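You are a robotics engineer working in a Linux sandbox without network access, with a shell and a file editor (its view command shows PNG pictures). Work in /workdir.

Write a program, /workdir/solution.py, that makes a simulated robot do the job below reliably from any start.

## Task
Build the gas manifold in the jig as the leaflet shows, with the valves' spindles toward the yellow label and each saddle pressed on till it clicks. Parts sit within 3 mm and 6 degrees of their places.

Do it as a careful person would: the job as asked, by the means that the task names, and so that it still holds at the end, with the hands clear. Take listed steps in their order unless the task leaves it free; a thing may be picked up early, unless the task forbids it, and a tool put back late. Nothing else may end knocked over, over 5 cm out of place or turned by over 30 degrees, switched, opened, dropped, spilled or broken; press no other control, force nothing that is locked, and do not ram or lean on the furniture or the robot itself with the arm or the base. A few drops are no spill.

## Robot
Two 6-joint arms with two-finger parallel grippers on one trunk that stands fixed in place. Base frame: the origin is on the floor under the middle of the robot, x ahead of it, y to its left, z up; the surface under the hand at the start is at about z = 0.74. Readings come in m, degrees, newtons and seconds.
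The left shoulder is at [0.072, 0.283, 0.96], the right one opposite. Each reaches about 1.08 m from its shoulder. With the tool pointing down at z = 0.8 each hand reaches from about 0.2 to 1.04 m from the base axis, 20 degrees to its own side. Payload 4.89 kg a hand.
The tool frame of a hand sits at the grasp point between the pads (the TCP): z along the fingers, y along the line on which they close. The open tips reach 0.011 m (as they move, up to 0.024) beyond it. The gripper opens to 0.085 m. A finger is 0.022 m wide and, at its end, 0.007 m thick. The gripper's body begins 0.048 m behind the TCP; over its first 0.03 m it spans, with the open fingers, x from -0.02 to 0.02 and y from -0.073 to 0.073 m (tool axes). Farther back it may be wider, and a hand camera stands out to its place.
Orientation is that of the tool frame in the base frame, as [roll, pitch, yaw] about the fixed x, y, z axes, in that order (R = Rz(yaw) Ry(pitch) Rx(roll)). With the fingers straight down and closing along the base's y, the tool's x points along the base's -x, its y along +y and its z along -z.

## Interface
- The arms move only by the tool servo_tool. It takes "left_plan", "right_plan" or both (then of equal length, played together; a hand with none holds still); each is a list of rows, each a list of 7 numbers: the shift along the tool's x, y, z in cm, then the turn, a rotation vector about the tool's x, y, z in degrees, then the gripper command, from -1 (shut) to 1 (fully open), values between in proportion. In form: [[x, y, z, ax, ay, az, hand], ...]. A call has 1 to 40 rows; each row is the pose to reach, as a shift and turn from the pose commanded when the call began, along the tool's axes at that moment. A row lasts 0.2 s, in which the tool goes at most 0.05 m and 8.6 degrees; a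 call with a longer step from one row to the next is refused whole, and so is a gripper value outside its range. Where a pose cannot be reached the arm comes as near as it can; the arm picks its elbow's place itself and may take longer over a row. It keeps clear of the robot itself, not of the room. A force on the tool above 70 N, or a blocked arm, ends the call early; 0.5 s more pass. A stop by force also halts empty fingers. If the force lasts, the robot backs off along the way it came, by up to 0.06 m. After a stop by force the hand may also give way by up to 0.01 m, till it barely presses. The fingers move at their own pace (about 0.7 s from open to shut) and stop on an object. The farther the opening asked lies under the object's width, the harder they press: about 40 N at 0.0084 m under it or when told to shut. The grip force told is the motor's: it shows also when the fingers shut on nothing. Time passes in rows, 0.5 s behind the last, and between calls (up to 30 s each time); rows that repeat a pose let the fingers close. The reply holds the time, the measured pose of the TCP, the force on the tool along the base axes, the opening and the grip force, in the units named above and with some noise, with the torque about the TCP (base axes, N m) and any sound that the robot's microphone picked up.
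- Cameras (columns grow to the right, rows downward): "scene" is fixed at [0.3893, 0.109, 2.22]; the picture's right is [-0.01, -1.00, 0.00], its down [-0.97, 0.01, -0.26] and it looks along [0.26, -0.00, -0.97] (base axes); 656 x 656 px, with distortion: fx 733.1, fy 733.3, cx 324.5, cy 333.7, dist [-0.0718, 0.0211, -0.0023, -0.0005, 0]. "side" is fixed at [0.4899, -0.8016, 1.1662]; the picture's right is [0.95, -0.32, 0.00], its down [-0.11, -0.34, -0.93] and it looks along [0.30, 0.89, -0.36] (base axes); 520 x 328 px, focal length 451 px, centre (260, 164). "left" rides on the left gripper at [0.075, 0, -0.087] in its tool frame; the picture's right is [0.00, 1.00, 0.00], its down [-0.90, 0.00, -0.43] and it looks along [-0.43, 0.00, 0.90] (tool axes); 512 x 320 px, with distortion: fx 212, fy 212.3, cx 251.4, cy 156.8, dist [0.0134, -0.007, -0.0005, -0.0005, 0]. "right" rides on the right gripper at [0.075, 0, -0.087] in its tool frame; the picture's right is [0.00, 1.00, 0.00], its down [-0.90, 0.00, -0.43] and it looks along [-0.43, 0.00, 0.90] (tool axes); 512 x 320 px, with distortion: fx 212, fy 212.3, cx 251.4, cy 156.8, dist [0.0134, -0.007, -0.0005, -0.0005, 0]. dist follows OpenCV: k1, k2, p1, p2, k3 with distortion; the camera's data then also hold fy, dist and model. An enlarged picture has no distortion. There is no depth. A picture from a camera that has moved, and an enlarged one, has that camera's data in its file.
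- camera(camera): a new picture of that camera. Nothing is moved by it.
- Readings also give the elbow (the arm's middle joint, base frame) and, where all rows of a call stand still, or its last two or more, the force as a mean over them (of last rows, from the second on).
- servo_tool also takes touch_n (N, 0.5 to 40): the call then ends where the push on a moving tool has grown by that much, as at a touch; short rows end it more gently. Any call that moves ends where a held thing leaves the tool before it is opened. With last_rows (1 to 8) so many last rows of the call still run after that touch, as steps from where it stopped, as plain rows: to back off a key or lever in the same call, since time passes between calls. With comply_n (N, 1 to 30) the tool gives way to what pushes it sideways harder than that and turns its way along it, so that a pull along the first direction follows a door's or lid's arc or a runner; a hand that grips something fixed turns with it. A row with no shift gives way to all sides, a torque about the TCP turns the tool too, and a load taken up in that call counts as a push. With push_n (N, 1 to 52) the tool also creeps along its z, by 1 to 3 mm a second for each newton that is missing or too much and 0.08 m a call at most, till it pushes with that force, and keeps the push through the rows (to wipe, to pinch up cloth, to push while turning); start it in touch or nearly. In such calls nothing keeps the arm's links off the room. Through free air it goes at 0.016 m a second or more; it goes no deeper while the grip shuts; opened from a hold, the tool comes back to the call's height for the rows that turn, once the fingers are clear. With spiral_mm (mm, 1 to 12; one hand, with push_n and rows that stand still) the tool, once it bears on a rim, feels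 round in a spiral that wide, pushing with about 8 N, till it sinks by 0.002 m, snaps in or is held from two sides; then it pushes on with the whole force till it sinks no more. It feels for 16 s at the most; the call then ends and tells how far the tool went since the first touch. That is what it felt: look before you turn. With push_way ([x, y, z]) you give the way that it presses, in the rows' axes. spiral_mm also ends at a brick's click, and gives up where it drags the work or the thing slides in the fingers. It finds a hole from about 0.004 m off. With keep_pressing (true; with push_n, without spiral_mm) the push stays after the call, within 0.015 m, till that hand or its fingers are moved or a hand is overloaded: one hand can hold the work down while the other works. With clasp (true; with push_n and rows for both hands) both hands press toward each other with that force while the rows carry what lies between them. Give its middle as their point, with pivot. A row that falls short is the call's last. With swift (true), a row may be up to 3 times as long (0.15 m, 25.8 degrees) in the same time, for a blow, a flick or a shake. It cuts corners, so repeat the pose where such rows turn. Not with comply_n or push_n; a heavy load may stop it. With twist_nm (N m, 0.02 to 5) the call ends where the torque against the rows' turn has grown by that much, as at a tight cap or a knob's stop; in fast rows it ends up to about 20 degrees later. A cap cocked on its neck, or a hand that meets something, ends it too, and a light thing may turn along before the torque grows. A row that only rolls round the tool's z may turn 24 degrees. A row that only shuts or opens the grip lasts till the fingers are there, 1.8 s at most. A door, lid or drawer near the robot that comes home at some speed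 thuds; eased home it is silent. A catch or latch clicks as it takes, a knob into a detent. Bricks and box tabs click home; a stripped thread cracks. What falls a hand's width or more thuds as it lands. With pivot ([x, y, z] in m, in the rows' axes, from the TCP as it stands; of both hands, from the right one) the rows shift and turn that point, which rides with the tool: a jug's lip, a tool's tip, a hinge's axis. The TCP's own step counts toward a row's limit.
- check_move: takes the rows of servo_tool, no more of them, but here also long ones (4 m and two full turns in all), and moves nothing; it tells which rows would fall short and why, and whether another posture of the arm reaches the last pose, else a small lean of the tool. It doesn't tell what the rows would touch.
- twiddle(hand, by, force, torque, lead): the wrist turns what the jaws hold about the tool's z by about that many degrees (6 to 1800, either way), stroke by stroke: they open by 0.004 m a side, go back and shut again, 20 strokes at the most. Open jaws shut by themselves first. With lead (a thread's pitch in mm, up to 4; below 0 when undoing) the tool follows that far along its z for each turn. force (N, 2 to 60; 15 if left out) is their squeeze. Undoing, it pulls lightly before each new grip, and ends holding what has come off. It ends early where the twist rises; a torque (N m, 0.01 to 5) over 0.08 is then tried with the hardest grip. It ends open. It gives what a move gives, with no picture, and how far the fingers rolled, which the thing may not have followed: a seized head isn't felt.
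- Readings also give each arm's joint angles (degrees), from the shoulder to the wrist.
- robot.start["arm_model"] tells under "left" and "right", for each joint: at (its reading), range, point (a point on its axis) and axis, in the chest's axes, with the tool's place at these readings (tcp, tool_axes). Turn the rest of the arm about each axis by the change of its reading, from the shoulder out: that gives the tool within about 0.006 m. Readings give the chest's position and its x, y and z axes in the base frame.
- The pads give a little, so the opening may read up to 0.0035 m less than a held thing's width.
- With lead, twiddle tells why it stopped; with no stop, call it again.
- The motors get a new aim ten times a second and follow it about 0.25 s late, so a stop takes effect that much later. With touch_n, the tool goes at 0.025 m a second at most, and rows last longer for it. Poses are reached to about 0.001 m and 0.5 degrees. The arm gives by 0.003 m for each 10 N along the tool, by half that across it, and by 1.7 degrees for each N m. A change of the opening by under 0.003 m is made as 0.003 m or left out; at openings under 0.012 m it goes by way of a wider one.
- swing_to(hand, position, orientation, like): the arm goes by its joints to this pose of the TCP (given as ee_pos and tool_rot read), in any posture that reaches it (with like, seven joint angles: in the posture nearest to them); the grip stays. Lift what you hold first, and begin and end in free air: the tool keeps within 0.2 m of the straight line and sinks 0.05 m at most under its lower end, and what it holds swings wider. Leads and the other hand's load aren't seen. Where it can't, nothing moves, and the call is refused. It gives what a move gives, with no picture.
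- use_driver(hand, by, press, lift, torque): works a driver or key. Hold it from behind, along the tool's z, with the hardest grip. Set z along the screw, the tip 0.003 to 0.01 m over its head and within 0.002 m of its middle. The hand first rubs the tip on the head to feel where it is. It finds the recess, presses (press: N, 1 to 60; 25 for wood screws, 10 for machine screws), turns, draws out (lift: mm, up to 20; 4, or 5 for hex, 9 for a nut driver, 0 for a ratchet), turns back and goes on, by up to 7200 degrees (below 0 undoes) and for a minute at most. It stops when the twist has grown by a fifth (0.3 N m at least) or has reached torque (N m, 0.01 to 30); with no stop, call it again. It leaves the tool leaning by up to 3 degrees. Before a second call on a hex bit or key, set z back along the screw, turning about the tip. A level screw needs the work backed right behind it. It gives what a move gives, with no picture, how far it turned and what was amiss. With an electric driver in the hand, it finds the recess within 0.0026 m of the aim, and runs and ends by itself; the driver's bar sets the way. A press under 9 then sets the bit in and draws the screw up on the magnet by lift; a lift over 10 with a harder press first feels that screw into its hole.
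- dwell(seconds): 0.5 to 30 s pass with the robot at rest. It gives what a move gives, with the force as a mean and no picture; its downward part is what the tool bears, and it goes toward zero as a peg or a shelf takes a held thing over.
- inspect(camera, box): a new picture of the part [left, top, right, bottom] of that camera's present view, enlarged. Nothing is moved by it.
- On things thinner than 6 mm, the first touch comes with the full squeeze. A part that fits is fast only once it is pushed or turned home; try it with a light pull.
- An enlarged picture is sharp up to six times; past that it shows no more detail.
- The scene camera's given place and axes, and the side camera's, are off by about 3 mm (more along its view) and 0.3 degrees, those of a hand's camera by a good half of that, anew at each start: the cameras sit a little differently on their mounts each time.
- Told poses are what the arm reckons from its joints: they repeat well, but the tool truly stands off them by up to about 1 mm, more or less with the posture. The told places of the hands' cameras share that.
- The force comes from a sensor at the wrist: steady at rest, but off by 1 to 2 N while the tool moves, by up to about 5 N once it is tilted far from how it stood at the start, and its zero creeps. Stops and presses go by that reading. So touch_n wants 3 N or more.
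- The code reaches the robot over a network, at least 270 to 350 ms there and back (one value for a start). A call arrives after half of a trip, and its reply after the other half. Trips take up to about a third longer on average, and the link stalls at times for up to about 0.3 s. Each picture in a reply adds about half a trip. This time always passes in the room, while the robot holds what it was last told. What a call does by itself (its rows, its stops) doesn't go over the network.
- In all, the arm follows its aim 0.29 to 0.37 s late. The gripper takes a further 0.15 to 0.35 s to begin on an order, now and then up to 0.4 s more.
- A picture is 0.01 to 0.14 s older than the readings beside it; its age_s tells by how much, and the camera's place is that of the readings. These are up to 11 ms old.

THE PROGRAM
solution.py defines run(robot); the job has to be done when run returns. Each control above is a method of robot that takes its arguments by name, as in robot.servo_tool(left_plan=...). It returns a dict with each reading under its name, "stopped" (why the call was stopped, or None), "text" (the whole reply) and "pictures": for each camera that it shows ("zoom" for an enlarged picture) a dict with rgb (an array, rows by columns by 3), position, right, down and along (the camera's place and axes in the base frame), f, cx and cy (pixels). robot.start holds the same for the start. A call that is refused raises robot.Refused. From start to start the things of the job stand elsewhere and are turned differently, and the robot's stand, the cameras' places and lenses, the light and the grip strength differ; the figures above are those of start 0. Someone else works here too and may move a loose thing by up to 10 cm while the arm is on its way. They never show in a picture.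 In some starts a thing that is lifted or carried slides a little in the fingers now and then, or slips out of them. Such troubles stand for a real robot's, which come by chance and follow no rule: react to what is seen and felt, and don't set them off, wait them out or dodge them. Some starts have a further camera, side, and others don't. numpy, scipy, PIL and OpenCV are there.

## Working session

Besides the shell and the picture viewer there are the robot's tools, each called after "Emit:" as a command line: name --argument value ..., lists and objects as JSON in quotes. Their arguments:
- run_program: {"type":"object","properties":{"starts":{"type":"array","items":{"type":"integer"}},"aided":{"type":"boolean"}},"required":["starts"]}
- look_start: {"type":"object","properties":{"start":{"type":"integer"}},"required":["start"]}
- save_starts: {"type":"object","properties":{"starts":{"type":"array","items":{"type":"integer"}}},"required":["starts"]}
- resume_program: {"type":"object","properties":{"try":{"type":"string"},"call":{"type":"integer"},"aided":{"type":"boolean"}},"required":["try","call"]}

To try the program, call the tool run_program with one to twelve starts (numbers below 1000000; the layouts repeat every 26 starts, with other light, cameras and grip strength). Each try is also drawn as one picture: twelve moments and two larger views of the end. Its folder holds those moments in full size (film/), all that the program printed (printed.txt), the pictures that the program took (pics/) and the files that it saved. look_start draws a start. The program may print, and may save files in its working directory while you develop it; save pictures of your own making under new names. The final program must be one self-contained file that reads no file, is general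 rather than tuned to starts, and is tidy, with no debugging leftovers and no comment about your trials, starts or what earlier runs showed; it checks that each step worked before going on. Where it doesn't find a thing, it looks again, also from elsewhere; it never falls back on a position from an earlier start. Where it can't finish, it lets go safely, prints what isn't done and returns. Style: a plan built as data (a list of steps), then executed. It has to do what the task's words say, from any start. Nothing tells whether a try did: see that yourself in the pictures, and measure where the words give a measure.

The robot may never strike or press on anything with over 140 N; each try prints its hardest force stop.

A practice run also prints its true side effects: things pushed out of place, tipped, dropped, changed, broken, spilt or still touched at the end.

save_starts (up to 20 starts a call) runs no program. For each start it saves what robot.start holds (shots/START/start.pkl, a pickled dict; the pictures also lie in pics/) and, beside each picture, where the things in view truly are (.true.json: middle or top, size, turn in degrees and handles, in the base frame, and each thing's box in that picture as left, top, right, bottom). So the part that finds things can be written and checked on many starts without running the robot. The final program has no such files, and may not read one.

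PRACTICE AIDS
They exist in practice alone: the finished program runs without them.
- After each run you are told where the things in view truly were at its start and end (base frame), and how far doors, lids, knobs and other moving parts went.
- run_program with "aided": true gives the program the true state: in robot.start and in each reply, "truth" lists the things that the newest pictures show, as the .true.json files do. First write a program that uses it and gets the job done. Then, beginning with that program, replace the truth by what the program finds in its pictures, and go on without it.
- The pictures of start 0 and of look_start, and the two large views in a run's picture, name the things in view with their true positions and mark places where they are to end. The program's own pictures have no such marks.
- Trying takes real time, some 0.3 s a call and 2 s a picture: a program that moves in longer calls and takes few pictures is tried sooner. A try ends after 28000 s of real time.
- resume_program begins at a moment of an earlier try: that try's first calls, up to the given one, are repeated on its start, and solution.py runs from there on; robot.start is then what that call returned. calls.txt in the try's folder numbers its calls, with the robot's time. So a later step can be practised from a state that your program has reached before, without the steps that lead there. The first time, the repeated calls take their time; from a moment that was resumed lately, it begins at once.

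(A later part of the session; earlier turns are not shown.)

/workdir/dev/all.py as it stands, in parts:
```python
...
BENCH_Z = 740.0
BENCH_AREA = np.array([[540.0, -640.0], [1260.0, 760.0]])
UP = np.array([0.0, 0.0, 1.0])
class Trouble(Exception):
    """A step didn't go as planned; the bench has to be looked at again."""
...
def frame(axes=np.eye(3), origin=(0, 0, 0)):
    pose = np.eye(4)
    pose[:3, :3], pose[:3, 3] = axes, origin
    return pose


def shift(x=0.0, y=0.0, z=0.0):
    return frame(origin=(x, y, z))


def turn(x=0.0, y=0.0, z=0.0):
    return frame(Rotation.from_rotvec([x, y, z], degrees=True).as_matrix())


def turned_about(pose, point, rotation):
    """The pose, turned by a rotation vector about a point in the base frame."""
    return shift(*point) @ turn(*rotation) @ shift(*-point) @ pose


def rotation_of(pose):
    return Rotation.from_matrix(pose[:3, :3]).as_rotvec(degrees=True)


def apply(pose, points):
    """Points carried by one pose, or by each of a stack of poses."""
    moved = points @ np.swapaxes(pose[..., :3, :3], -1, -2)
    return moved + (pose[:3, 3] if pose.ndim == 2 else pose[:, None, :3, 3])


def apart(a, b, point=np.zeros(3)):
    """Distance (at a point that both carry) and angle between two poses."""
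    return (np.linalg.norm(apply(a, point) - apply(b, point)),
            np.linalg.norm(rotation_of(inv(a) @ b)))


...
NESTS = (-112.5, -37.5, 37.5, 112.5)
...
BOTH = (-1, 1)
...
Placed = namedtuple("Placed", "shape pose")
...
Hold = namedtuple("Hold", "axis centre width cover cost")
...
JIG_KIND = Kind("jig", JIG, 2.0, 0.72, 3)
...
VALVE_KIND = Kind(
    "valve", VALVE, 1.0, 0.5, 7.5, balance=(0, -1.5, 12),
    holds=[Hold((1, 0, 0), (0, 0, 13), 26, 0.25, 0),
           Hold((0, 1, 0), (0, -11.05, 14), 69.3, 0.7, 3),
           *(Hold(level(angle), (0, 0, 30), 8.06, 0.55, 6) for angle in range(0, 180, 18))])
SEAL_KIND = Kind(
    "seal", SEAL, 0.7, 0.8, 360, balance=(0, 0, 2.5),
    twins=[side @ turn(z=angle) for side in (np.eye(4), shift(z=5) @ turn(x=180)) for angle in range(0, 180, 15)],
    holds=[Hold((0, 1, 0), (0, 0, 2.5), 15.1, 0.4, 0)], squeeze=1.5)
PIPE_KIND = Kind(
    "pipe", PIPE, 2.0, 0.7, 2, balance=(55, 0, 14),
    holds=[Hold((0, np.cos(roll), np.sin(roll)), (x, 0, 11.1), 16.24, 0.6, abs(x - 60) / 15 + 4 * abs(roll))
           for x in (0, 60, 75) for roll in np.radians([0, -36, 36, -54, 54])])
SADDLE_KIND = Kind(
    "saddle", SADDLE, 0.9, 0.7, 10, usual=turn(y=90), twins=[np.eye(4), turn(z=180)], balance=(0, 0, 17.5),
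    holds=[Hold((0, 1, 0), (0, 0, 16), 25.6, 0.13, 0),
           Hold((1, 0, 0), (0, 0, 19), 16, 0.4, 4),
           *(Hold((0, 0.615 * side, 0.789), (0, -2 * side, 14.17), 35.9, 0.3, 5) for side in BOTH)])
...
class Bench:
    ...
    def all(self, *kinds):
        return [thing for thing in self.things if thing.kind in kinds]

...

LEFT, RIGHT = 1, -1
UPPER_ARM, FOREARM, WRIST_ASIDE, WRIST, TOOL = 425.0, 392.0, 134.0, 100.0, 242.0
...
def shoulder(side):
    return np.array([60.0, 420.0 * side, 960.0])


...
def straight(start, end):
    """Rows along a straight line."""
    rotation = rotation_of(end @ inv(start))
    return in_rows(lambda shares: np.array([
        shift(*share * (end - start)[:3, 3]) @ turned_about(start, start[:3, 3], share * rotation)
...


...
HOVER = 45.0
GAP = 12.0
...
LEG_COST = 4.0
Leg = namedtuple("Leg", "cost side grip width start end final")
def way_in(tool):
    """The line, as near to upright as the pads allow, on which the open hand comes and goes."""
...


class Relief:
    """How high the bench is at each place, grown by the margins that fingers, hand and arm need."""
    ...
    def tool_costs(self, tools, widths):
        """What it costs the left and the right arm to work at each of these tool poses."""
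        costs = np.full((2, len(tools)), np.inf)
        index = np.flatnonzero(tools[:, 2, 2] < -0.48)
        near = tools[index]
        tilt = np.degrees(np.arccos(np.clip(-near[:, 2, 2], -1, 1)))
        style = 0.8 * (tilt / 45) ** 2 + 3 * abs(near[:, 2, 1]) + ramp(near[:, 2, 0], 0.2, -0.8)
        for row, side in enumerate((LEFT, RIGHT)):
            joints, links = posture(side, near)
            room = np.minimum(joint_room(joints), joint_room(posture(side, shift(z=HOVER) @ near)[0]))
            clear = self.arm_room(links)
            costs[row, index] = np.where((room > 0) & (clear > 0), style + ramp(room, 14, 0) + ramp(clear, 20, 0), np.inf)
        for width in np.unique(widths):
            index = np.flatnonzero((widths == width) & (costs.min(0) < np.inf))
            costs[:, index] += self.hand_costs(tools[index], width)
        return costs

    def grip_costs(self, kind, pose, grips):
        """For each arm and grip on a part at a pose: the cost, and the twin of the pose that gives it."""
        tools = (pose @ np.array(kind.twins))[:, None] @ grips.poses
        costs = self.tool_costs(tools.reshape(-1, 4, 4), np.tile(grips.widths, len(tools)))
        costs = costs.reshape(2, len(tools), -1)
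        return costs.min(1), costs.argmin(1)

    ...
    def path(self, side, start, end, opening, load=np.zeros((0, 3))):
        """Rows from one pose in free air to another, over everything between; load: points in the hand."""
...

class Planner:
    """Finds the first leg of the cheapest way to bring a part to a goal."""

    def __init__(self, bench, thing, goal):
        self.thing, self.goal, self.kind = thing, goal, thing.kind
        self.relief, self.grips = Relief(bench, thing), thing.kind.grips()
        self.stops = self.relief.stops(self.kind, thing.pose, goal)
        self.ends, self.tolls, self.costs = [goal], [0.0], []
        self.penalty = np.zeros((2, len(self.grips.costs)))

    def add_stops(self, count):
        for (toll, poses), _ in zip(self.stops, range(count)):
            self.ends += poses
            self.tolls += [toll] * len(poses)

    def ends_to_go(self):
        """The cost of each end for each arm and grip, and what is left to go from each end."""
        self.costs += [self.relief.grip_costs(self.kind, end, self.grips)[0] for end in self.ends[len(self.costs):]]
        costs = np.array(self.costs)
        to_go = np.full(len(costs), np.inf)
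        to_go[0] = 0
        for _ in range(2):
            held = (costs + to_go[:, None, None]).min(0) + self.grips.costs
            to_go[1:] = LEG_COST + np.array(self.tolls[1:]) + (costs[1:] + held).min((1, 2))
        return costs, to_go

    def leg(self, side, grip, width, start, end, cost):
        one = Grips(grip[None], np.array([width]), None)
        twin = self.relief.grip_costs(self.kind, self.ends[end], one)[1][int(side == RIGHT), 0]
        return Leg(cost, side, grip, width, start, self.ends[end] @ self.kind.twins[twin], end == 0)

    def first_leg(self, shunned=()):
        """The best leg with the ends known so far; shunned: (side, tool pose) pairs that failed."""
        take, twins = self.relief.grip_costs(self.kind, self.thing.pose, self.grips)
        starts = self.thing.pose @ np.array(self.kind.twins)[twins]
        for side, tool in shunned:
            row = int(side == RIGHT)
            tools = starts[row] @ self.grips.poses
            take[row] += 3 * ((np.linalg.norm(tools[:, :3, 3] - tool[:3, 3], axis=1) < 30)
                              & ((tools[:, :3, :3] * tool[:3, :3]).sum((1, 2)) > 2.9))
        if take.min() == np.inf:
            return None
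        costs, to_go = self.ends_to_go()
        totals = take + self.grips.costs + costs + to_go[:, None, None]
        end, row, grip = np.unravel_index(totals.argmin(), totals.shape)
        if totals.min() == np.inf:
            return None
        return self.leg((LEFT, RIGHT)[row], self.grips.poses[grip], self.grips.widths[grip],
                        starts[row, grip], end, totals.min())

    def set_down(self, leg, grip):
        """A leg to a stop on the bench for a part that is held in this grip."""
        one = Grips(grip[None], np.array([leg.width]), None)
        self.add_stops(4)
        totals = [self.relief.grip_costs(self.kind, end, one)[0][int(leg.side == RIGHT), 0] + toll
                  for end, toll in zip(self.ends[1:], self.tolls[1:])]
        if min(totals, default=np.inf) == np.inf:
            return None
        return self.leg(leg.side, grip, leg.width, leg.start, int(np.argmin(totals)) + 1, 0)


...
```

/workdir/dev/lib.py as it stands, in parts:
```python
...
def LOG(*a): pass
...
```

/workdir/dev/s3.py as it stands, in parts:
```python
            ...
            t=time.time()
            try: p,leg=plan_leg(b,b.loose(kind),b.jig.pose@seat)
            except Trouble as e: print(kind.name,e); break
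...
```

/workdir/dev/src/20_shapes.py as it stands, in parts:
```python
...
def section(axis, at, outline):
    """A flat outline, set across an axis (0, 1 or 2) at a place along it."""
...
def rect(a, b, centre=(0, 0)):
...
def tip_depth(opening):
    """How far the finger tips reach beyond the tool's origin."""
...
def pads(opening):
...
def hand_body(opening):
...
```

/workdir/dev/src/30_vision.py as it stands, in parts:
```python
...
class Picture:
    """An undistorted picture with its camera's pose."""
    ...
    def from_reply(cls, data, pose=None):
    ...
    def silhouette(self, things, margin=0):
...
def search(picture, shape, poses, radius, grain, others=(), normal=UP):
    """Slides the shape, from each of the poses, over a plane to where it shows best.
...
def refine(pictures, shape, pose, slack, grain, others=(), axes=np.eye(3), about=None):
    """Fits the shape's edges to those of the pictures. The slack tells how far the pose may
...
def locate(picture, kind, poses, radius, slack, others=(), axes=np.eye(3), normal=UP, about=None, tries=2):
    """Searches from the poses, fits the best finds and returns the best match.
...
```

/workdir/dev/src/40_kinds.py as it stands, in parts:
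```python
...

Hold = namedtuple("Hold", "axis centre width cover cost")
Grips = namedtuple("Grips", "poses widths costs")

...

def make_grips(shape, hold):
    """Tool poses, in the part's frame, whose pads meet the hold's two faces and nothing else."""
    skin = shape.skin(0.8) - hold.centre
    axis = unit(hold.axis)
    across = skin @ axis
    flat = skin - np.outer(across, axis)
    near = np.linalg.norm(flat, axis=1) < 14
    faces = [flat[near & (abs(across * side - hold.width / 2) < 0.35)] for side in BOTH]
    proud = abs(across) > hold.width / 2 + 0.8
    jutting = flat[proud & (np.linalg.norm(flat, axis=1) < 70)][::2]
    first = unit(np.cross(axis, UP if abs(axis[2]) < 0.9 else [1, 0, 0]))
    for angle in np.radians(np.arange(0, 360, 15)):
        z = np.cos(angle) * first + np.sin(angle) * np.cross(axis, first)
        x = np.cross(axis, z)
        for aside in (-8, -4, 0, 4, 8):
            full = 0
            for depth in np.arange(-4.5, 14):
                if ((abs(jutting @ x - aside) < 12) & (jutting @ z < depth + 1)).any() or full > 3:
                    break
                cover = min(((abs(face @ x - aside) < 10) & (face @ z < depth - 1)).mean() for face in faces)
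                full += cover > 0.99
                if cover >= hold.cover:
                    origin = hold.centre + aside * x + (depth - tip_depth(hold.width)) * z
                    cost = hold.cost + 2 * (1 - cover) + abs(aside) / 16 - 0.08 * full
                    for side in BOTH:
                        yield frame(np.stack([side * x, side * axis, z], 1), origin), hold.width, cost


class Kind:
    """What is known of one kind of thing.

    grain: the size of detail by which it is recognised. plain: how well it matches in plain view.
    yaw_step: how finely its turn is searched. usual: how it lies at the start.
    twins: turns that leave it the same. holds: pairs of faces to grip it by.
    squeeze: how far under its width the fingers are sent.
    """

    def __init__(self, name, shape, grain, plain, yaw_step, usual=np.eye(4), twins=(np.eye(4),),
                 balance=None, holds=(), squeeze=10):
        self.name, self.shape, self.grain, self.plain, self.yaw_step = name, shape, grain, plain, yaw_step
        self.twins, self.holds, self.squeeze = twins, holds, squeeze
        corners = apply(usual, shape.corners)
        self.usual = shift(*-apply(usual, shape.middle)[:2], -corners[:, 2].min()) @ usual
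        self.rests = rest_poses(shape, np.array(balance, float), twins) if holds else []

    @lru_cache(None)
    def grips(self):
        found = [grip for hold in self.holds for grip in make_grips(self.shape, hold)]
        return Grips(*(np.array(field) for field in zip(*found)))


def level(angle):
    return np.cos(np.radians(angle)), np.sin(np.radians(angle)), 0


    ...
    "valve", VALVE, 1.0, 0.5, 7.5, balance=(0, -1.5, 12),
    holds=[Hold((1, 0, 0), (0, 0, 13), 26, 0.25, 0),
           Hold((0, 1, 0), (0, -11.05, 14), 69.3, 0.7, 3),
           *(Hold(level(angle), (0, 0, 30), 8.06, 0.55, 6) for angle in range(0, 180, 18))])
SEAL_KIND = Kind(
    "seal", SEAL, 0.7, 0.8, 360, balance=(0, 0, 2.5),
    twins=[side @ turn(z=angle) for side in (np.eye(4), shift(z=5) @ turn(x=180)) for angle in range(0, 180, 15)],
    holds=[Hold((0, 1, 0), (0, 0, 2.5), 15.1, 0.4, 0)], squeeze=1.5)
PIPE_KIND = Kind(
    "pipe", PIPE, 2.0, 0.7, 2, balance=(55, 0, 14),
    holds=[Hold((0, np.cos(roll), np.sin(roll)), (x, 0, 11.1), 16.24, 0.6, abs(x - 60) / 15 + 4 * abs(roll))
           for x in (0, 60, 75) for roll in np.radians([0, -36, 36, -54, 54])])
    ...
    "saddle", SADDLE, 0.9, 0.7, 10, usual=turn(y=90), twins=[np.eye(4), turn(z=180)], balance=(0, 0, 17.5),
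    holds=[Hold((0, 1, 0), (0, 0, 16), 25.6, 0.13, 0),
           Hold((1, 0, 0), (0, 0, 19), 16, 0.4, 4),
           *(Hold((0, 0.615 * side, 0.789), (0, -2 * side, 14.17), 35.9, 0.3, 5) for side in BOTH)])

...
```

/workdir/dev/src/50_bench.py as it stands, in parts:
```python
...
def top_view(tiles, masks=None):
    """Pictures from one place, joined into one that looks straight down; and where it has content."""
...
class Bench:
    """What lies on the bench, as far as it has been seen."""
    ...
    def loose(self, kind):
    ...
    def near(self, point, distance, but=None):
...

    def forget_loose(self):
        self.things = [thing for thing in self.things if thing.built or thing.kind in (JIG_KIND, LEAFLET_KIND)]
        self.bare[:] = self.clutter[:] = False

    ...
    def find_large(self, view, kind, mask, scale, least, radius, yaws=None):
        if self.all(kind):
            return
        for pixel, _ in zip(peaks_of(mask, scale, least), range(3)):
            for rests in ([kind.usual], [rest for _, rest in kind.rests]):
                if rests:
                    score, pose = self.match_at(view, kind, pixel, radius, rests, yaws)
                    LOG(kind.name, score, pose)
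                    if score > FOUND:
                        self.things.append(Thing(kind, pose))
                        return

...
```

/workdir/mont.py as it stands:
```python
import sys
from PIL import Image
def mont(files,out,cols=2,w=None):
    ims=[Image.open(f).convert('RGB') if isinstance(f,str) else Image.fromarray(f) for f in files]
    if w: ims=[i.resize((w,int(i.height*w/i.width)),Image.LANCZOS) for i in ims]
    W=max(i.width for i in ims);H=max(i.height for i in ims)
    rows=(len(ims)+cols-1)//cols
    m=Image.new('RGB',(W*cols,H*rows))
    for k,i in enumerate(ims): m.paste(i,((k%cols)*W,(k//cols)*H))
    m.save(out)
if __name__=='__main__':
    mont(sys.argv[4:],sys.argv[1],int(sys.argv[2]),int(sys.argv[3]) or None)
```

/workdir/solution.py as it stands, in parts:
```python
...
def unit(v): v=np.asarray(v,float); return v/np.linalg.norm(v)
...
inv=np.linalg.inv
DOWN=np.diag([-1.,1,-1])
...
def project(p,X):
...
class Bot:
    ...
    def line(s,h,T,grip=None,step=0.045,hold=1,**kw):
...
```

```bash
cd /workdir/dev/src; cat > ../ed.py <<'EOF'
import os
os.chdir('/workdir/dev/src')
def sub(f,a,b,n=1):
    import glob
    f=glob.glob(str(f)+'*')[0]; s=open(f).read(); assert a in s,(f,a); open(f,'w').write(s.replace(a,b) if n==0 else s.replace(a,b,n))
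def cut(f,a,b,new):
    import glob
    f=glob.glob(str(f)+'*')[0]; s=open(f).read(); i=s.index(a); j=s.index(b,i) if b else len(s); open(f,'w').write(s[:i]+new+s[j:])
EOF
python3 - <<'EOF'
exec(open('/workdir/dev/ed.py').read())
sub(40,'''Hold = namedtuple("Hold", "axis centre width cover cost")
Grips = namedtuple("Grips", "poses widths costs")''','''Hold = namedtuple("Hold", "axis centre width size cover cost")
Grips = namedtuple("Grips", "poses widths costs families")''')
cut(40,'def make_grips','class Kind','''def grip_families(shape, hold):
    """For each way from which the hand can come to a hold: the tool poses, in the part's frame,
    whose pads meet its two faces and nothing else, and their costs."""
    skin = shape.skin(0.8) - hold.centre
    axis = unit(hold.axis)
    across = skin @ axis
    flat = skin - np.outer(across, axis)
    distance = np.linalg.norm(flat, axis=1)
    faces = [flat[(distance < hold.size) & (abs(across * side - hold.width / 2) < 0.35)] for side in BOTH]
    jutting = flat[(abs(across) > hold.width / 2 + 0.8) & (distance < 70)][::2]
    first = unit(np.cross(axis, UP if abs(axis[2]) < 0.9 else [1, 0, 0]))
    for angle in np.radians(np.arange(0, 360, 15)):
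        z = np.cos(angle) * first + np.sin(angle) * np.cross(axis, first)
        x = np.cross(axis, z)
        deepest = min(14, 78 + (flat @ z)[abs(flat @ x) < 95].min())
        family = []
        for aside in (-8, -4, 0, 4, 8):
            full = 0
            for depth in np.arange(-4.5, deepest):
                if ((abs(jutting @ x - aside) < 12) & (jutting @ z < depth + 1)).any() or full > 3:
                    break
                cover = min(((abs(face @ x - aside) < 10) & (face @ z < depth - 1)).mean() for face in faces)
                full += cover > 0.99
                if cover >= hold.cover:
                    family.append((hold.centre + aside * x + (depth - tip_depth(hold.width)) * z,
                                   hold.cost + 2 * (1 - cover) + abs(aside) / 16 - 0.08 * full))
        for side in BOTH if family else ():
            yield [(frame(np.stack([side * x, side * axis, z], 1), origin), cost) for origin, cost in family]


''')
cut(40,'        found = [grip for hold','def level','''        found, known = [], np.zeros((0, 3, 3))
        for hold in self.holds:
            for family in grip_families(self.shape, hold):
                axes = family[0][0][:3, :3]
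                if len(self.twins) == 1 or not (abs(known - axes).max((1, 2)) < 0.01).any():
                    known = np.concatenate([known, np.array(self.twins)[:, :3, :3] @ axes])
                    found += [(pose, hold.width, cost, len(known)) for pose, cost in family]
        return Grips(*(np.array(field) for field in zip(*found)))


''')
sub(40,"26, 0.25, 0)","26, 14, 0.25, 0)"); sub(40,"69.3, 0.7, 3)","69.3, 6, 0.7, 4)"); sub(40,"8.06, 0.55, 6)","8.06, 3.6, 0.55, 6)")
sub(40,"15.1, 0.4, 0)","15.1, 4, 0.4, 0)"); sub(40,"16.24, 0.6,","16.24, 10, 0.6,")
sub(40,"25.6, 0.13, 0)","25.6, 14, 0.13, 0)"); sub(40,"16, 0.4, 4)","16, 14, 0.4, 4)")
sub(40,"*(Hold((0, 0.615 * side, 0.789), (0, -2 * side, 14.17), 35.9, 0.3, 5) for side in BOTH)])","Hold((0, 0.615, 0.789), (0, -2, 14.17), 35.9, 10, 0.3, 5)])")
sub(40,"for angle in range(0, 180, 15)],","for angle in range(0, 360, 15)],")
sub(70,'''    def grip_costs(self, kind, pose, grips):
        """For each arm and grip on a part at a pose: the cost, and the twin of the pose that gives it."""
        tools = (pose @ np.array(kind.twins))[:, None] @ grips.poses
        costs = self.tool_costs(tools.reshape(-1, 4, 4), np.tile(grips.widths, len(tools)))
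''','''    def grip_costs(self, kind, pose, grips, widths):
        """For each arm and grip on a part at a pose: the cost, and the twin of the pose that gives it."""
        tools = (pose @ np.array(kind.twins))[:, None] @ grips
        costs = self.tool_costs(tools.reshape(-1, 4, 4), np.tile(widths, len(tools)))
''')
cut(70,'class Planner',None,'''class Planner:
    """Finds the first leg of the cheapest way to bring a part to a goal.
    Shunned are the (side, tool pose) pairs with which it has failed before."""

    def __init__(self, bench, thing, goal, shunned):
        self.thing, self.kind, self.relief = thing, thing.kind, Relief(bench, thing)
        self.stops = self.relief.stops(self.kind, thing.pose, goal)
        self.ends, self.tolls = [goal], [0.0]
        self.grips = grips = self.kind.grips()
        self.take, twins = self.relief.grip_costs(self.kind, thing.pose, grips.poses, grips.widths)
        self.put = self.relief.grip_costs(self.kind, goal, grips.poses, grips.widths)[0]
        self.starts = thing.pose @ np.array(self.kind.twins)[twins]
        for side, tool in shunned:
            tools = self.starts[SIDES.index(side)] @ grips.poses
            self.take[SIDES.index(side)] += 3 * ((np.linalg.norm(tools[:, :3, 3] - tool[:3, 3], axis=1) < 30)
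                                                 & ((tools[:, :3, :3] * tool[:3, :3]).sum((1, 2)) > 2.9))

    def add_stops(self, count):
        for _, (toll, poses) in zip(range(count), self.stops):
            self.ends += poses
            self.tolls += [toll] * len(poses)

    def promising(self):
        """Of each family of grips, those that are best for taking, for putting, and for both."""
        chosen = set()
        for costs in np.concatenate([self.take, self.put, self.take + self.put]) + self.grips.costs:
            order = np.argsort(costs)[:np.isfinite(costs).sum()]
            chosen.update(order[np.unique(self.grips.families[order], return_index=True)[1]])
        return np.array(sorted(chosen), int)

    def first_leg(self, thorough=False):
        """The first of up to three legs by way of the stops added so far, or None."""
        if self.take.min() == np.inf:
            return None
        chosen = self.promising()
        if thorough:
            chosen = np.union1d(chosen, np.arange(0, len(self.grips.costs), 3))
        poses, widths, own, _ = (field[chosen] for field in self.grips)
        costs = np.array([self.put[:, chosen]]
                         + [self.relief.grip_costs(self.kind, end, poses, widths)[0] for end in self.ends[1:]])
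        to_go = np.array([0] + [np.inf] * (len(costs) - 1))
        for _ in range(2):
            held = (costs + to_go[:, None, None]).min(0) + own
            to_go[1:] = LEG_COST + np.array(self.tolls[1:]) + (costs[1:] + held).min((1, 2), initial=np.inf)
        totals = self.take[:, chosen] + own + costs + to_go[:, None, None]
        if totals.min() == np.inf:
            return None
        end, row, grip = np.unravel_index(totals.argmin(), totals.shape)
        leg = Leg(totals.min(), SIDES[row], poses[grip], widths[grip], self.starts[row, chosen[grip]], None, None)
        return self.ending(leg, end)[1]

    def ending(self, leg, end):
        """The cost of ending a leg at one of the ends, and that leg."""
        costs, twins = self.relief.grip_costs(self.kind, self.ends[end], leg.grip[None], [leg.width])
        row = SIDES.index(leg.side)
        return (costs[row, 0] + self.tolls[end],
                leg._replace(end=self.ends[end] @ self.kind.twins[twins[row, 0]], final=end == 0))

    def set_down(self, leg):
        """The leg, ended at a stop on the bench instead; None if there is none."""
        self.add_stops(5)
        cost, leg = min((self.ending(leg, end) for end in range(1, len(self.ends))),
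                        key=lambda pair: pair[0], default=(np.inf, None))
        return leg if cost < np.inf else None


def plan_leg(bench, things, goal, shunned):
    """Of these parts, the planner and the first leg of the one that is best brought to the goal."""
    planners = [Planner(bench, thing, goal, shunned) for thing in things]
    for stops, thorough in ((0, False), (4, False), (4, True)):
        options = []
        for planner in planners:
            planner.add_stops(stops)
            leg = planner.first_leg(thorough)
            if leg:
                options.append((planner, leg))
                if stops:
                    break
        if options:
            planner, leg = min(options, key=lambda option: option[1].cost)
            if not stops and leg.cost > LEG_COST + 4:
                planner.add_stops(4)
                leg = planner.first_leg()
            return planner, leg
    raise Trouble("no grip can take the part there")


''')
sub(70,"enumerate((LEFT, RIGHT))","enumerate(SIDES)")
sub(60,"LEFT, RIGHT = 1, -1","SIDES = LEFT, RIGHT = 1, -1")
EOF
cat > 80_arm.py <<'EOF'
# ---------------------------------------------------------------- the robot

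ROWS_PER_CALL = 20
WIDEST = 85.2


class Link:
    """The robot, with its latest readings and the clicks that it has heard."""

    def __init__(self, robot):
        self.robot, self.readings, self.clicks = robot, robot.start, 0

    def call(self, control, **arguments):
        try:
            reply = getattr(self.robot, control)(**arguments)
        except self.robot.Refused as refusal:
            raise Trouble(f"{control} was refused: {refusal}") from refusal
        heard = [line for line in reply.get("text", "").splitlines() if line.startswith("heard")]
        self.clicks += any("snap" in line or "click" in line for line in heard)
        if heard or reply.get("stopped") and "as was asked" not in reply["stopped"]: LOG("  !!", heard, reply.get("stopped"))
        if "left_ee_pos" in reply:
            self.readings = reply
        return reply

    def enlarge(self, camera, plain, points):
        """The camera's data and picture of the part of its view where the points are; None if they are outside."""
        pixels = plain.project(points)
        low, high = np.clip([pixels.min(0), pixels.max(0)], 0, plain.size)
        if (high - low).min() < 4:
            return None
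        half = plain.size / 2 * np.clip(((high - low) / plain.size).max(), 1 / 6, 1)
        middle = np.clip((low + high) / 2, half, plain.size - half)
        box = np.round([*middle - half, *middle + half]).astype(int).tolist()
        return self.call("inspect", camera=camera, box=box)["pictures"]["zoom"]

    def scene_view(self):
        plain = Picture.from_reply(self.robot.start["pictures"]["scene"])
        (x0, y0), (x1, y1) = BENCH_AREA
        half = (x1 - x0) / 4 + 15, (y1 - y0) / 6 + 15
        tiles = [self.enlarge("scene", plain, section(2, BENCH_Z + 10, rect(*half, (x, y))))
                 for x in np.linspace(x0, x1, 5)[1::2] for y in np.linspace(y0, y1, 7)[1::2]]
        return top_view([Picture.from_reply(tile) for tile in tiles if tile])


class Arm:
    def __init__(self, link, name, side):
        self.link, self.name, self.side = link, name, side
        self.opening = self.width
        self.plain = Picture.from_reply(link.robot.start["pictures"][name])
        self.mount = inv(self.pose) @ self.plain.pose
        self.parking = shift(360, 580 * side, 970) @ turn(z=25 * side) @ DOWN

    @property
    def pose(self):
        readings = self.link.readings
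        axes = Rotation.from_euler("xyz", readings[self.name + "_tool_rot"], degrees=True).as_matrix()
        return frame(axes, np.array(readings[self.name + "_ee_pos"]) * 1000)

    @property
    def width(self):
        return self.link.readings[self.name + "_gripper_width"] * 1000

    @property
    def fingers(self):
        return Placed(fingers(round(self.width)), self.pose)

    def play(self, poses, opening=None, touch=None):
        """Goes through the poses, a row each. Returns whether a touch ended it; any other stop is trouble."""
        self.opening = self.opening if opening is None else min(max(opening, 0), WIDEST)
        options = {"touch_n": touch} if touch else {}
        base = self.pose
        for first in range(0, len(poses), ROWS_PER_CALL):
            steps = inv(base) @ np.array(poses[first:first + ROWS_PER_CALL])
            rows = [[*step[:3, 3] / 10, *rotation_of(step), 2 * self.opening / WIDEST - 1] for step in steps]
            stopped = self.link.call("servo_tool", **{self.name + "_plan": np.round(rows, 4).tolist()}, **options)["stopped"]
            if stopped and touch and "as was asked" in stopped:
                return True
            if stopped:
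                raise Trouble(stopped)
            base = base @ steps[-1]
        return False

    def grip(self, opening):
        self.play([self.pose] * 2, opening)

    def go(self, rows, opening=None):
        """Plays rows through free air and checks that the tool got there."""
        self.play([*rows, rows[-1]], opening)
        distance, angle = apart(self.pose, rows[-1])
        if distance > 8 or angle > 3:
            raise Trouble(f"the {self.name} arm fell short by {distance:.0f} mm and {angle:.0f} degrees")

    def creep(self, start, end, touch):
        """Goes to the start, then slowly on to the end, unless it touches something first."""
        shares = np.linspace(0, 1, int(apart(start, end)[0] / 2.5) + 2)[1:]
        rows = [shift(*share * (end - start)[:3, 3]) @ start for share in shares]
        return self.play(straight(self.pose, start) + rows, touch=touch)

    def look(self, points):
        """An enlarged picture of the points from the hand's camera."""
        camera = self.pose @ self.mount
        data = self.link.enlarge(self.name, Picture(self.plain.rgb, camera, self.plain.focal, self.plain.centre), points)
        if data is None:
            raise Trouble("the hand's camera doesn't see the place")
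        return Picture.from_reply(data, frame(Picture.from_reply(data).pose[:3, :3], camera[:3, 3]))

    def calibrate(self):
        """Finds where the camera sits on the hand, from a picture of the pads."""
        self.grip(55)
        tool, shape = self.pose, pads(self.width)
        picture = self.look(apply(tool, around(shape, 8)))
        seen = search(picture, shape, [tool], 4, 0.5, normal=picture.pose[:3, 2])[0].pose
        seen = refine([picture], shape, seen, (3, 3, 5, 0.01, 0.01, 0.01), 1.0, axes=picture.pose[:3, :3])
        offset = (inv(tool) @ seen)[:3, 3]
        LOG("calib", self.name, offset.round(2), round(search(picture, shape, [seen], 0, 0.5)[0].score, 2)); KEEP("calib", picture, Placed(shape, seen), [], tool=tool, width=self.width)
        if np.linalg.norm(offset) < 10:
            self.mount = shift(*-offset) @ self.mount


def around(shape, margin):
    """The corners of a box round the shape."""
    low, high = shape.corners.min(0) - margin, shape.corners.max(0) + margin
    return np.array([np.where(pick, low, high) for pick in np.ndindex(2, 2, 2)])


EOF
cat > 90_work.py <<'EOF'
# ---------------------------------------------------------------- the work

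# seat: the part's pose in the jig. base: what it is lined up with. entry: from what height
# over the seat it may meet things. drop: how far over the seat it is let go. press: whether
# it is pressed till it clicks.
Step = namedtuple("Step", "name kind seat base entry drop press")

PLAN = [
    *(Step(f"valve {n} in its nest", VALVE_KIND, shift(x, 0, 16), JIG_KIND, 8, 0, False)
      for n, x in enumerate(NESTS, 1)),
    *(Step(f"seal {n} on its spigot", SEAL_KIND, shift(x, 0, 42), VALVE_KIND, 10, 4, False)
      for n, x in enumerate(NESTS, 1)),
    Step("pipe on the valves", PIPE_KIND, shift(0, 0, 44), JIG_KIND, 22, 0, False),
    *(Step(f"saddle {n} clicked on", SADDLE_KIND, shift(x, 0, 35.8), JIG_KIND, 12, 0, True)
      for n, x in enumerate(NESTS, 1)),
]
ATTEMPTS = 9
SEEN = 0.55
STANDING = (8, 8, 1.0, 0.3, 0.3, 6)
FIXED = (8, 8, 1.5, 0.01, 0.01, 0.3)
IN_HAND = (2.5, 0.4, 2.5, 0.7, 5, 0.7)
FREE = (3, 3, 2, 4, 4, 4)
LOOKOUTS = [(LEFT, 700, 470), (LEFT, 960, 470), (LEFT, 860, 50), (RIGHT, 700, 0), (RIGHT, 700, -380), (RIGHT, 960, -380)]


class Worker:
    def __init__(self, robot):
        self.link, self.bench = Link(robot), Bench()
        self.arms = {LEFT: Arm(self.link, "left", LEFT), RIGHT: Arm(self.link, "right", RIGHT)}
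        self.shunned = []
        self.stale = True

    # ---- getting about

    def travel(self, arm, pose, opening=None, load=None, grip=None):
        if pose is not arm.parking:
            self.park(self.arms[-arm.side])
        points = apply(inv(grip), load.shape.skin(4)) if load else np.zeros((0, 3))
        width = max(arm.width, opening or 0)
        arm.go(Relief(self.bench, load).path(arm.side, arm.pose, pose, width, points), opening)

    def park(self, *arms):
        for arm in arms or self.arms.values():
            if apart(arm.pose, arm.parking)[0] > 30:
                self.travel(arm, arm.parking)

    def withdraw(self, arm, width):
        """Opens the fingers and takes the hand up off the part."""
        arm.grip(width + GAP)
        arm.play(straight(arm.pose, shift(*HOVER * way_in(arm.pose)) @ arm.pose) + [shift(*HOVER * way_in(arm.pose)) @ arm.pose])

    # ---- looking

    def survey(self, kind):
        """Looks over the bench, with the hands' cameras too if the jig or such a part doesn't show."""
        self.park()
        self.bench.forget_loose()
        self.bench.survey(*self.link.scene_view())
        for side, x, y in LOOKOUTS:
            if self.bench.jig and self.bench.loose(kind):
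                break
            self.look_out(self.arms[side], np.array([x, y, BENCH_Z]))
        if not (self.bench.jig and self.bench.loose(kind)):
            raise Trouble(f"no {kind.name if self.bench.jig else 'jig'} was found")
        self.stale = False

    def look_out(self, arm, point):
        """Surveys the bench round a point from above it."""
        heading = np.degrees(np.arctan2(*(point - shoulder(arm.side))[1::-1]))
        above = shift(*point + 340 * UP) @ turn(z=heading) @ shift(x=-70) @ DOWN
        self.travel(arm, above, WIDEST)
        picture = arm.look(section(2, BENCH_Z, rect(160, 230, point[:2])))
        mask = picture.silhouette([arm.fingers, Placed(hand_body(round(arm.width)), arm.pose)][:1], 8)
        self.bench.survey(*top_view([picture], [mask]))

    def close_look(self, arm, thing, about, size, slack, held=()):
        """Finds a thing, by what shows of it round one of its points, and notes where it is."""
        point = apply(thing.pose, about)
        radius = 8 if thing.seen_close else 16
        picture = arm.look(point + (size + radius) * np.concatenate([np.eye(3), -np.eye(3)]) * [1, 1, 0.5])
        others = [arm.fingers, *held, *self.bench.near(point, size + 20, but=thing)]
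        turns = (0, -7, 7) if thing.shape.radius < 60 and thing.kind.yaw_step < 360 and not thing.built else (0,)
        poses = [turned_about(thing.pose, point, angle * UP) for angle in turns]
        score, pose = locate(picture, thing.kind, poses, radius, slack, others, about=about)
        LOG(" look", thing.kind.name, round(score, 2), (apply(pose, about) - point).round(1), rotation_of(pose @ inv(thing.pose)).round(1)); KEEP("look", picture, Placed(thing.shape, pose), others, prior=thing.pose, about=about)
        if score < SEEN:
            raise Trouble(f"the {thing.kind.name} isn't where it was")
        self.bench.correct(thing, pose, about)
        return pose

    def look_in_hand(self, arm, thing, grip):
        """The grip as it is now, should the part have slid in the fingers."""
        tool = arm.pose
        pose, pinch = tool @ inv(grip), apply(tool, (tip_depth(arm.width) - 6) * UP)
        picture = arm.look(apply(pose, around(thing.shape, 8)))
        poses = [turned_about(pose, pinch, angle * tool[:3, 1]) for angle in (0, -8, 8, -16, 16)]
        score, found = locate(picture, thing.kind, poses, 8, IN_HAND, [arm.fingers], tool[:3, :3],
                              picture.pose[:3, 2], apply(inv(pose), pinch))
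        LOG(" hand", round(score, 2), apply(inv(tool) @ found @ inv(pose), pinch).round(1) - apply(inv(tool), pinch).round(1), rotation_of(inv(tool) @ found @ grip).round(1), round(arm.width, 1)); KEEP("hand", picture, Placed(thing.shape, found), [arm.fingers], prior=pose, tool=tool)
        if score < SEEN:
            raise Trouble(f"the {thing.kind.name} isn't in the fingers as it should be")
        return inv(found) @ tool

    # ---- moving a part

    def take(self, arm, thing, leg):
        """Picks the part up; False if it lies otherwise than the leg assumed."""
        self.travel(arm, shift(*HOVER * way_in(leg.start @ leg.grip)) @ leg.start @ leg.grip, leg.width + GAP)
        thing.pose = leg.start
        about = apply(leg.grip, 15 * UP) if thing.shape.radius > 60 else thing.shape.middle
        known = thing.seen_close
        seen = self.close_look(arm, thing, about, min(thing.shape.radius, 150), STANDING)
        distance, angle = apart(seen, leg.start, about)
        if distance > (4 if known else 10) or angle > 7:
            return False
        tool = seen @ leg.grip
        way = way_in(tool)
        arm.go(straight(arm.pose, shift(*(HOVER - 8) * way) @ tool))
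        if arm.creep(shift(*12 * way) @ tool, tool, 6):
            if apart(arm.pose, tool)[0] > 2.5:
                raise Trouble(f"the hand met something on its way to the {thing.kind.name}")
            arm.play([shift(*1.5 * way) @ arm.pose])
        arm.grip(leg.width - thing.kind.squeeze)
        LOG(" shut", round(arm.width, 1), self.link.readings[arm.name + "_grasp_force"], (inv(tool) @ arm.pose)[:3, 3].round(1))
        if abs(arm.width - leg.width) > 3:
            raise Trouble(f"the fingers didn't shut on the {thing.kind.name} as they should")
        arm.go([shift(z=rise) @ arm.pose for rise in (3, 8, 16, 30, HOVER)])
        return True

    def aim(self, arm, thing, leg, step):
        """Carries the part over the leg's end; returns that end and the grip, both as they are seen there."""
        self.travel(arm, shift(z=HOVER) @ leg.end @ leg.grip, load=thing, grip=leg.grip)
        grip = self.look_in_hand(arm, thing, leg.grip)
        thing.pose = arm.pose @ inv(grip)
        if not leg.final:
            return leg.end, grip
        twin = inv(self.bench.jig.pose @ step.seat) @ leg.end
        if step.base is JIG_KIND:
            about = apply(inv(self.bench.jig.pose), apply(leg.end @ leg.grip, 20 * UP))
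            jig = self.close_look(arm, self.bench.jig, about, 160 if thing.shape.radius > 60 else 80, FIXED)
            return jig @ step.seat @ twin, grip
        valve = min(self.bench.all(VALVE_KIND), key=lambda valve: apart(valve.pose, leg.end)[0])
        before = valve.pose
        spigot = apply(self.close_look(arm, valve, 26 * UP, 28, STANDING), 26 * UP)
        valve.pose = before
        return frame(self.bench.jig.pose[:3, :3], spigot) @ twin, grip

    def lower(self, arm, thing, end, grip, entry):
        """Lowers the part onto its end till it is there or bears on something; returns the height left."""
        tool = end @ grip
        arm.go(straight(arm.pose, shift(z=HOVER - 8) @ tool))
        touched = arm.creep(shift(z=entry + 3) @ tool, shift(z=-1.5) @ tool, 4)
        thing.pose = arm.pose @ inv(grip)
        LOG(" lowered", touched, (arm.pose - tool)[:3, 3].round(1), self.link.readings[arm.name + "_force"])
        return (arm.pose - tool)[2, 3]

    def press(self, arm):
        """Presses straight down, harder and harder, till there is a click."""
        clicks = self.link.clicks
        for force in (14, 8, 8, 8):
            arm.play([shift(z=-depth) @ arm.pose for depth in np.arange(1, force + 1)], touch=force)
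            LOG(" press", self.link.readings[arm.name + "_force"], arm.pose[2, 3].round(1))
            if self.link.clicks > clicks:
                break

    def carry(self, planner, leg, step):
        """Does one leg. Returns whether the part is now built in."""
        arm, thing = self.arms[leg.side], planner.thing
        if not self.take(arm, thing, leg):
            return False
        end, grip = self.aim(arm, thing, leg, step)
        clicks = self.link.clicks
        left = self.lower(arm, thing, end, grip, step.entry if leg.final else 3)
        if leg.final and step.press and left < 8:
            self.press(arm)
            arm.play([shift(z=6) @ arm.pose])
        self.withdraw(arm, leg.width)
        thing.pose, thing.seen_close = end, True
        if not leg.final:
            return False
        seat = thing.pose = shift(z=-step.drop) @ end if False else end
        about = apply(leg.grip, 15 * UP) if thing.shape.radius > 60 else thing.shape.middle
        seen = self.close_look(arm, thing, about, min(thing.shape.radius, 150), FREE)
        distance, angle = apart(seen, seat, about)
        thing.built = distance < 2.4 and (angle < 5 or thing.kind is SEAL_KIND) and (not step.press or self.link.clicks > clicks)
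        if thing.built:
            thing.pose = seat
        return thing.built

    def do(self, step):
        """Works at a step till it is done; raises the last trouble if it can't."""
        last = Trouble("it wouldn't go into its place")
        for _ in range(ATTEMPTS):
            try:
                if self.stale or not self.bench.loose(step.kind):
                    self.survey(step.kind)
                goal = self.bench.jig.pose @ step.seat
                planner, leg = plan_leg(self.bench, self.bench.loose(step.kind), shift(z=step.drop) @ goal, self.shunned)
                if leg.final:
                    leg = leg._replace(end=shift(z=-step.drop) @ leg.end)
                LOG("LEG t", self.link.readings["time_s"], step.name, "LR"[leg.side < 0], leg.start[:2, 3].round(), "w", leg.width, "c %.1f" % leg.cost, "tilt", np.degrees(np.arcsin([(leg.start @ leg.grip)[2, 0], (leg.end @ leg.grip)[2, 0]])).round(), "" if leg.final else leg.end[:2, 3].round())
                if self.carry(planner, leg, step):
                    return
            except Trouble as trouble:
                LOG("TROUBLE", trouble)
                last, self.stale = trouble, True
                self.free_hands()
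        raise last

    def free_hands(self):
        for arm in self.arms.values():
            if arm.pose[2, 3] < BENCH_Z + 150:
                self.withdraw(arm, max(arm.width, 20))

    def start(self):
        for arm in self.arms.values():
            arm.calibrate()


def run(robot):
    worker = Worker(robot)
    done = 0
    try:
        worker.start()
        for step in PLAN:
            worker.do(step)
            done += 1
    except Trouble as trouble:
        print(f"Stopped: {trouble}. Not done: {', '.join(step.name for step in PLAN[done:])}.")
    worker.park()
EOF
python3 - <<'EOF'
exec(open('/workdir/dev/ed.py').read())
sub(50,'''    def forget_loose''','''    def correct(self, thing, pose, about):
        """Notes a pose seen from close by. What is built follows the jig, and what was only
        surveyed shares the survey's error."""
        offset = apply(pose, about) - apply(thing.pose, about)
        for other in self.things:
            if thing.kind is JIG_KIND and other.built:
                other.pose = pose @ inv(thing.pose) @ other.pose
            elif not (thing.seen_close or other.seen_close or other is thing) and np.linalg.norm(offset) < 12:
                other.pose = shift(*offset[:2]) @ other.pose
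        thing.pose, thing.seen_close = pose, True

    def forget_loose''')
sub(50,"                    LOG(kind.name, score, pose)\n","                    LOG(' big', kind.name, round(score, 2), pose[:2, 3].round())\n")
sub(50,"                LOG(kind.name, score, pose)\n","                LOG(' small', kind.name, round(score, 2), pose[:3, 3].round())\n")
sub(90,"        self.bench.survey(*self.link.scene_view())\n","        view, content = self.link.scene_view()\n        self.bench.survey(view, content)\n        KEEP('survey', view, None, self.bench.things, content=content)\n")
EOF
cd /workdir; cat > dev/dbg.py <<'EOF'
import pickle as _pk
_log=open('log.txt','w'); _n=[0]
def LOG(*a):
    print(*a,file=_log,flush=True)
    if str(a[0]).startswith(('TROUBLE',)): print(str(a[1])[:150])
def KEEP(name,pic,thing,others,**kw):
    _n[0]+=1
    nm=lambda s:next((k for k,v in globals().items() if v is s),None)
    o=[(nm(t.shape) or round(2*abs(t.shape.corners[:,1]).min()),t.pose) for t in others]
    _pk.dump(dict(name=name,jpg=cv2.imencode('.png',np.clip(pic.rgb,0,255).astype(np.uint8))[1],pose=pic.pose,focal=pic.focal,centre=pic.centre,thing=thing and (nm(thing.shape),thing.pose),others=o,**kw),open('k%03d.pkl'%_n[0],'wb'))
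    print('   #%d'%_n[0],file=_log,flush=True)
EOF
cat > dev/mk.sh <<'EOF'
cd /workdir; cat dev/src/*.py dev/dbg.py > solution.py; python3 -m py_compile solution.py
EOF
sed -i 's/^def LOG.*/def LOG(*a): pass\ndef KEEP(*a,**k): pass/' dev/lib.py; sed -i 's/b.jig.pose@seat)/b.jig.pose@seat,[])/' dev/s3.py; sh dev/mk.sh; python3 dev/s3.py 8 12 | cut -c1-110
```

```text
valve {8.06: 244, 26.0: 3834, 69.3: 1838} 0.2 [45, 28, 28]
seal {15.1: 563} 0.1 [72]
pipe {16.24: 13466} 0.5 [54, 36, 36]
saddle {16.0: 1123, 25.6: 2090, 35.9: 3340} 0.2 [58, 32, 25, 24, 13]
[[ -2.3  55.4  56.7  97.1  76.7 -40.6]] 9.913492249324918e-11
8 9.2 s 16
  valve [721. 517.] L w 26.0 c 1.7 yaw 147 tilt 0 -> yaw 359 tilt 0  0.9s
  valve [934. 302.] L w 26.0 c 1.7 yaw 215 tilt 0 -> yaw 359 tilt 0  0.4s
  valve [973. 418.] L w 26.0 c 2.5 yaw 167 tilt 0 -> yaw 359 tilt 0  0.2s
  valve [1012.  525.] L w 26.0 c 2.9 yaw 160 tilt 14 -> yaw 179 tilt 15  0.1s
  seal [ 777. -252.] L w 15.1 c 2.3 yaw 134 tilt 14 -> yaw 284 tilt 14  1.9s
  seal [ 826. -321.] R w 15.1 c 1.3 yaw 119 tilt 14 -> yaw 254 tilt 14  1.5s
  seal [ 851. -355.] R w 15.1 c 1.5 yaw 75 tilt 14 -> yaw 269 tilt 14  1.0s
  seal [ 802. -286.] R w 15.1 c 1.2 yaw 300 tilt 0 -> yaw 89 tilt 0  0.5s
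  pipe [699.  82.] L w 16.24 c 0.1 yaw 259 tilt 0 -> yaw 89 tilt 0  0.4s
  saddle [ 666. -240.] L w 25.6 c 5.7 yaw 250 tilt -44 -> yaw 269 tilt 44  0.6s
  saddle [ 804. -189.] R w 25.6 c 6.1 yaw 140 tilt 59 -> yaw 89 tilt -29  0.4s
  saddle [1077. -175.] R w 25.6 c 13.4 yaw 354 tilt -29 -> yaw 89 tilt 59 [ 700. -150.] 0.4s
  saddle [ 700. -150.] L w 25.6 c 2.0 yaw 89 tilt 14 -> yaw 269 tilt 14  0.4s
  saddle [1038. -217.] R w 35.9 c 19.1 yaw 7 tilt -29 -> yaw 262 tilt -29 [ 713. -142.] 12.2s
  saddle [ 713. -142.] L w 25.6 c 5.7 yaw 30 tilt -44 -> yaw 89 tilt 45  0.2s
12 8.2 s 16
  valve [750. 421.] L w 26.0 c 1.7 yaw 69 tilt 0 -> yaw 359 tilt 0  0.6s
  valve [658. 176.] L w 26.0 c 1.7 yaw 71 tilt 0 -> yaw 359 tilt 0  0.4s
  valve [985. 380.] L w 26.0 c 3.1 yaw 103 tilt 14 -> yaw 179 tilt 14  0.2s
  valve [948. 158.] L w 69.3 c 6.4 yaw 347 tilt -14 -> yaw 269 tilt -14  0.1s
  seal [ 966. -258.] R w 15.1 c 3.2 yaw 135 tilt 29 -> yaw 239 tilt 30  1.6s
  seal [ 984. -297.] R w 15.1 c 1.4 yaw 135 tilt 14 -> yaw 254 tilt 15  1.2s
  seal [ 931. -182.] R w 15.1 c 1.5 yaw 134 tilt 14 -> yaw 269 tilt 15  0.9s
  seal [ 949. -220.] R w 15.1 c 1.5 yaw 135 tilt 15 -> yaw 104 tilt 14  0.4s
  pipe [740. 108.] L w 16.24 c 0.1 yaw 269 tilt 0 -> yaw 269 tilt 0  0.4s
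  saddle [ 684. -109.] L w 25.6 c 5.7 yaw 229 tilt 44 -> yaw 269 tilt -44  0.7s
  saddle [ 849. -203.] R w 25.6 c 5.5 yaw 228 tilt 59 -> yaw 89 tilt -30  0.5s
  saddle [1038. -332.] R w 25.6 c 13.2 yaw 164 tilt 30 -> yaw 270 tilt 29 [ 740. -285.] 13.8s
  saddle [ 740. -285.] L w 25.6 c 5.4 yaw 89 tilt 59 -> yaw 269 tilt -29  0.4s
  saddle [915.  48.] L w 25.6 c 12.5 yaw 134 tilt 14 -> yaw 210 tilt 14 [703. 108.] 12.8s
  saddle [703. 108.] L w 25.6 c 5.4 yaw 210 tilt 59 -> yaw 269 tilt -29  0.2s
```

Emit:
run_program --starts '[0]'

```text
start 0: the program ran to its end; ended at 401 s after 202 calls; force stops 0; side effects: none; picture: runs/010_start0/film.png
truly, at the start (base frame, m): short manifold pipe middle [0.698, 0.062, 0.769], turned 78.0 degrees; clip-on valve middle [1.06, 0.408, 0.758], turned -36.0 degrees; valve seal middle [0.943, -0.229, 0.762], turned -100.0 degrees; clip-on valve middle [0.727, 0.382, 0.758], turned 63.0 degrees; valve seal middle [0.936, -0.271, 0.762], turned -100.0 degrees; clip-on valve middle [0.891, 0.565, 0.758], turned -138.0 degrees; valve seal middle [0.928, -0.312, 0.762], turned -100.0 degrees; clip-on valve middle [0.897, 0.378, 0.758], turned 7.0 degrees; valve seal middle [0.921, -0.353, 0.762], turned -100.0 degrees; spring saddle middle [0.682, -0.208, 0.748], turned 107.0 degrees; spring saddle middle [0.951, 0.029, 0.748], turned 62.0 degrees; spring saddle middle [0.92, -0.029, 0.748], turned 4.0 degrees; spring saddle middle [0.935, -0.126, 0.748], turned 115.0 degrees; seal board middle [0.932, -0.291, 0.751], turned -100.0 degrees
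truly, at the end (base frame, m): short manifold pipe middle [0.698, 0.062, 0.769], turned 78.0 degrees; clip-on valve middle [0.819, -0.013, 0.774], turned -90.0 degrees; valve seal middle [0.943, -0.23, 0.762], turned -101.0 degrees; clip-on valve middle [0.819, 0.137, 0.774], turned -90.0 degrees; valve seal middle [0.83, 0.213, 0.789], turned -174.0 degrees; clip-on valve middle [0.819, 0.062, 0.774], turned -90.0 degrees; valve seal middle [0.928, -0.313, 0.762], turned -101.0 degrees; clip-on valve middle [0.819, 0.213, 0.774], turned -90.0 degrees; valve seal middle [0.83, 0.213, 0.784], turned 7.0 degrees; spring saddle middle [0.682, -0.208, 0.748], turned 107.0 degrees; spring saddle middle [0.951, 0.029, 0.748], turned 62.0 degrees; spring saddle middle [0.92, -0.029, 0.748], turned 4.0 degrees; spring saddle middle [0.935, -0.126, 0.748], turned 115.0 degrees
the seal isn't in the fingers as it should be
Stopped: the seal isn't in the fingers as it should be. Not done: seal 1 on its spigot, seal 2 on its spigot, seal 3 on its spigot, seal 4 on its spigot, pipe on the valves, saddle 1 clicked on, saddle 2 clicked on, saddle 3 clicked on, saddle 4 clicked on.
```

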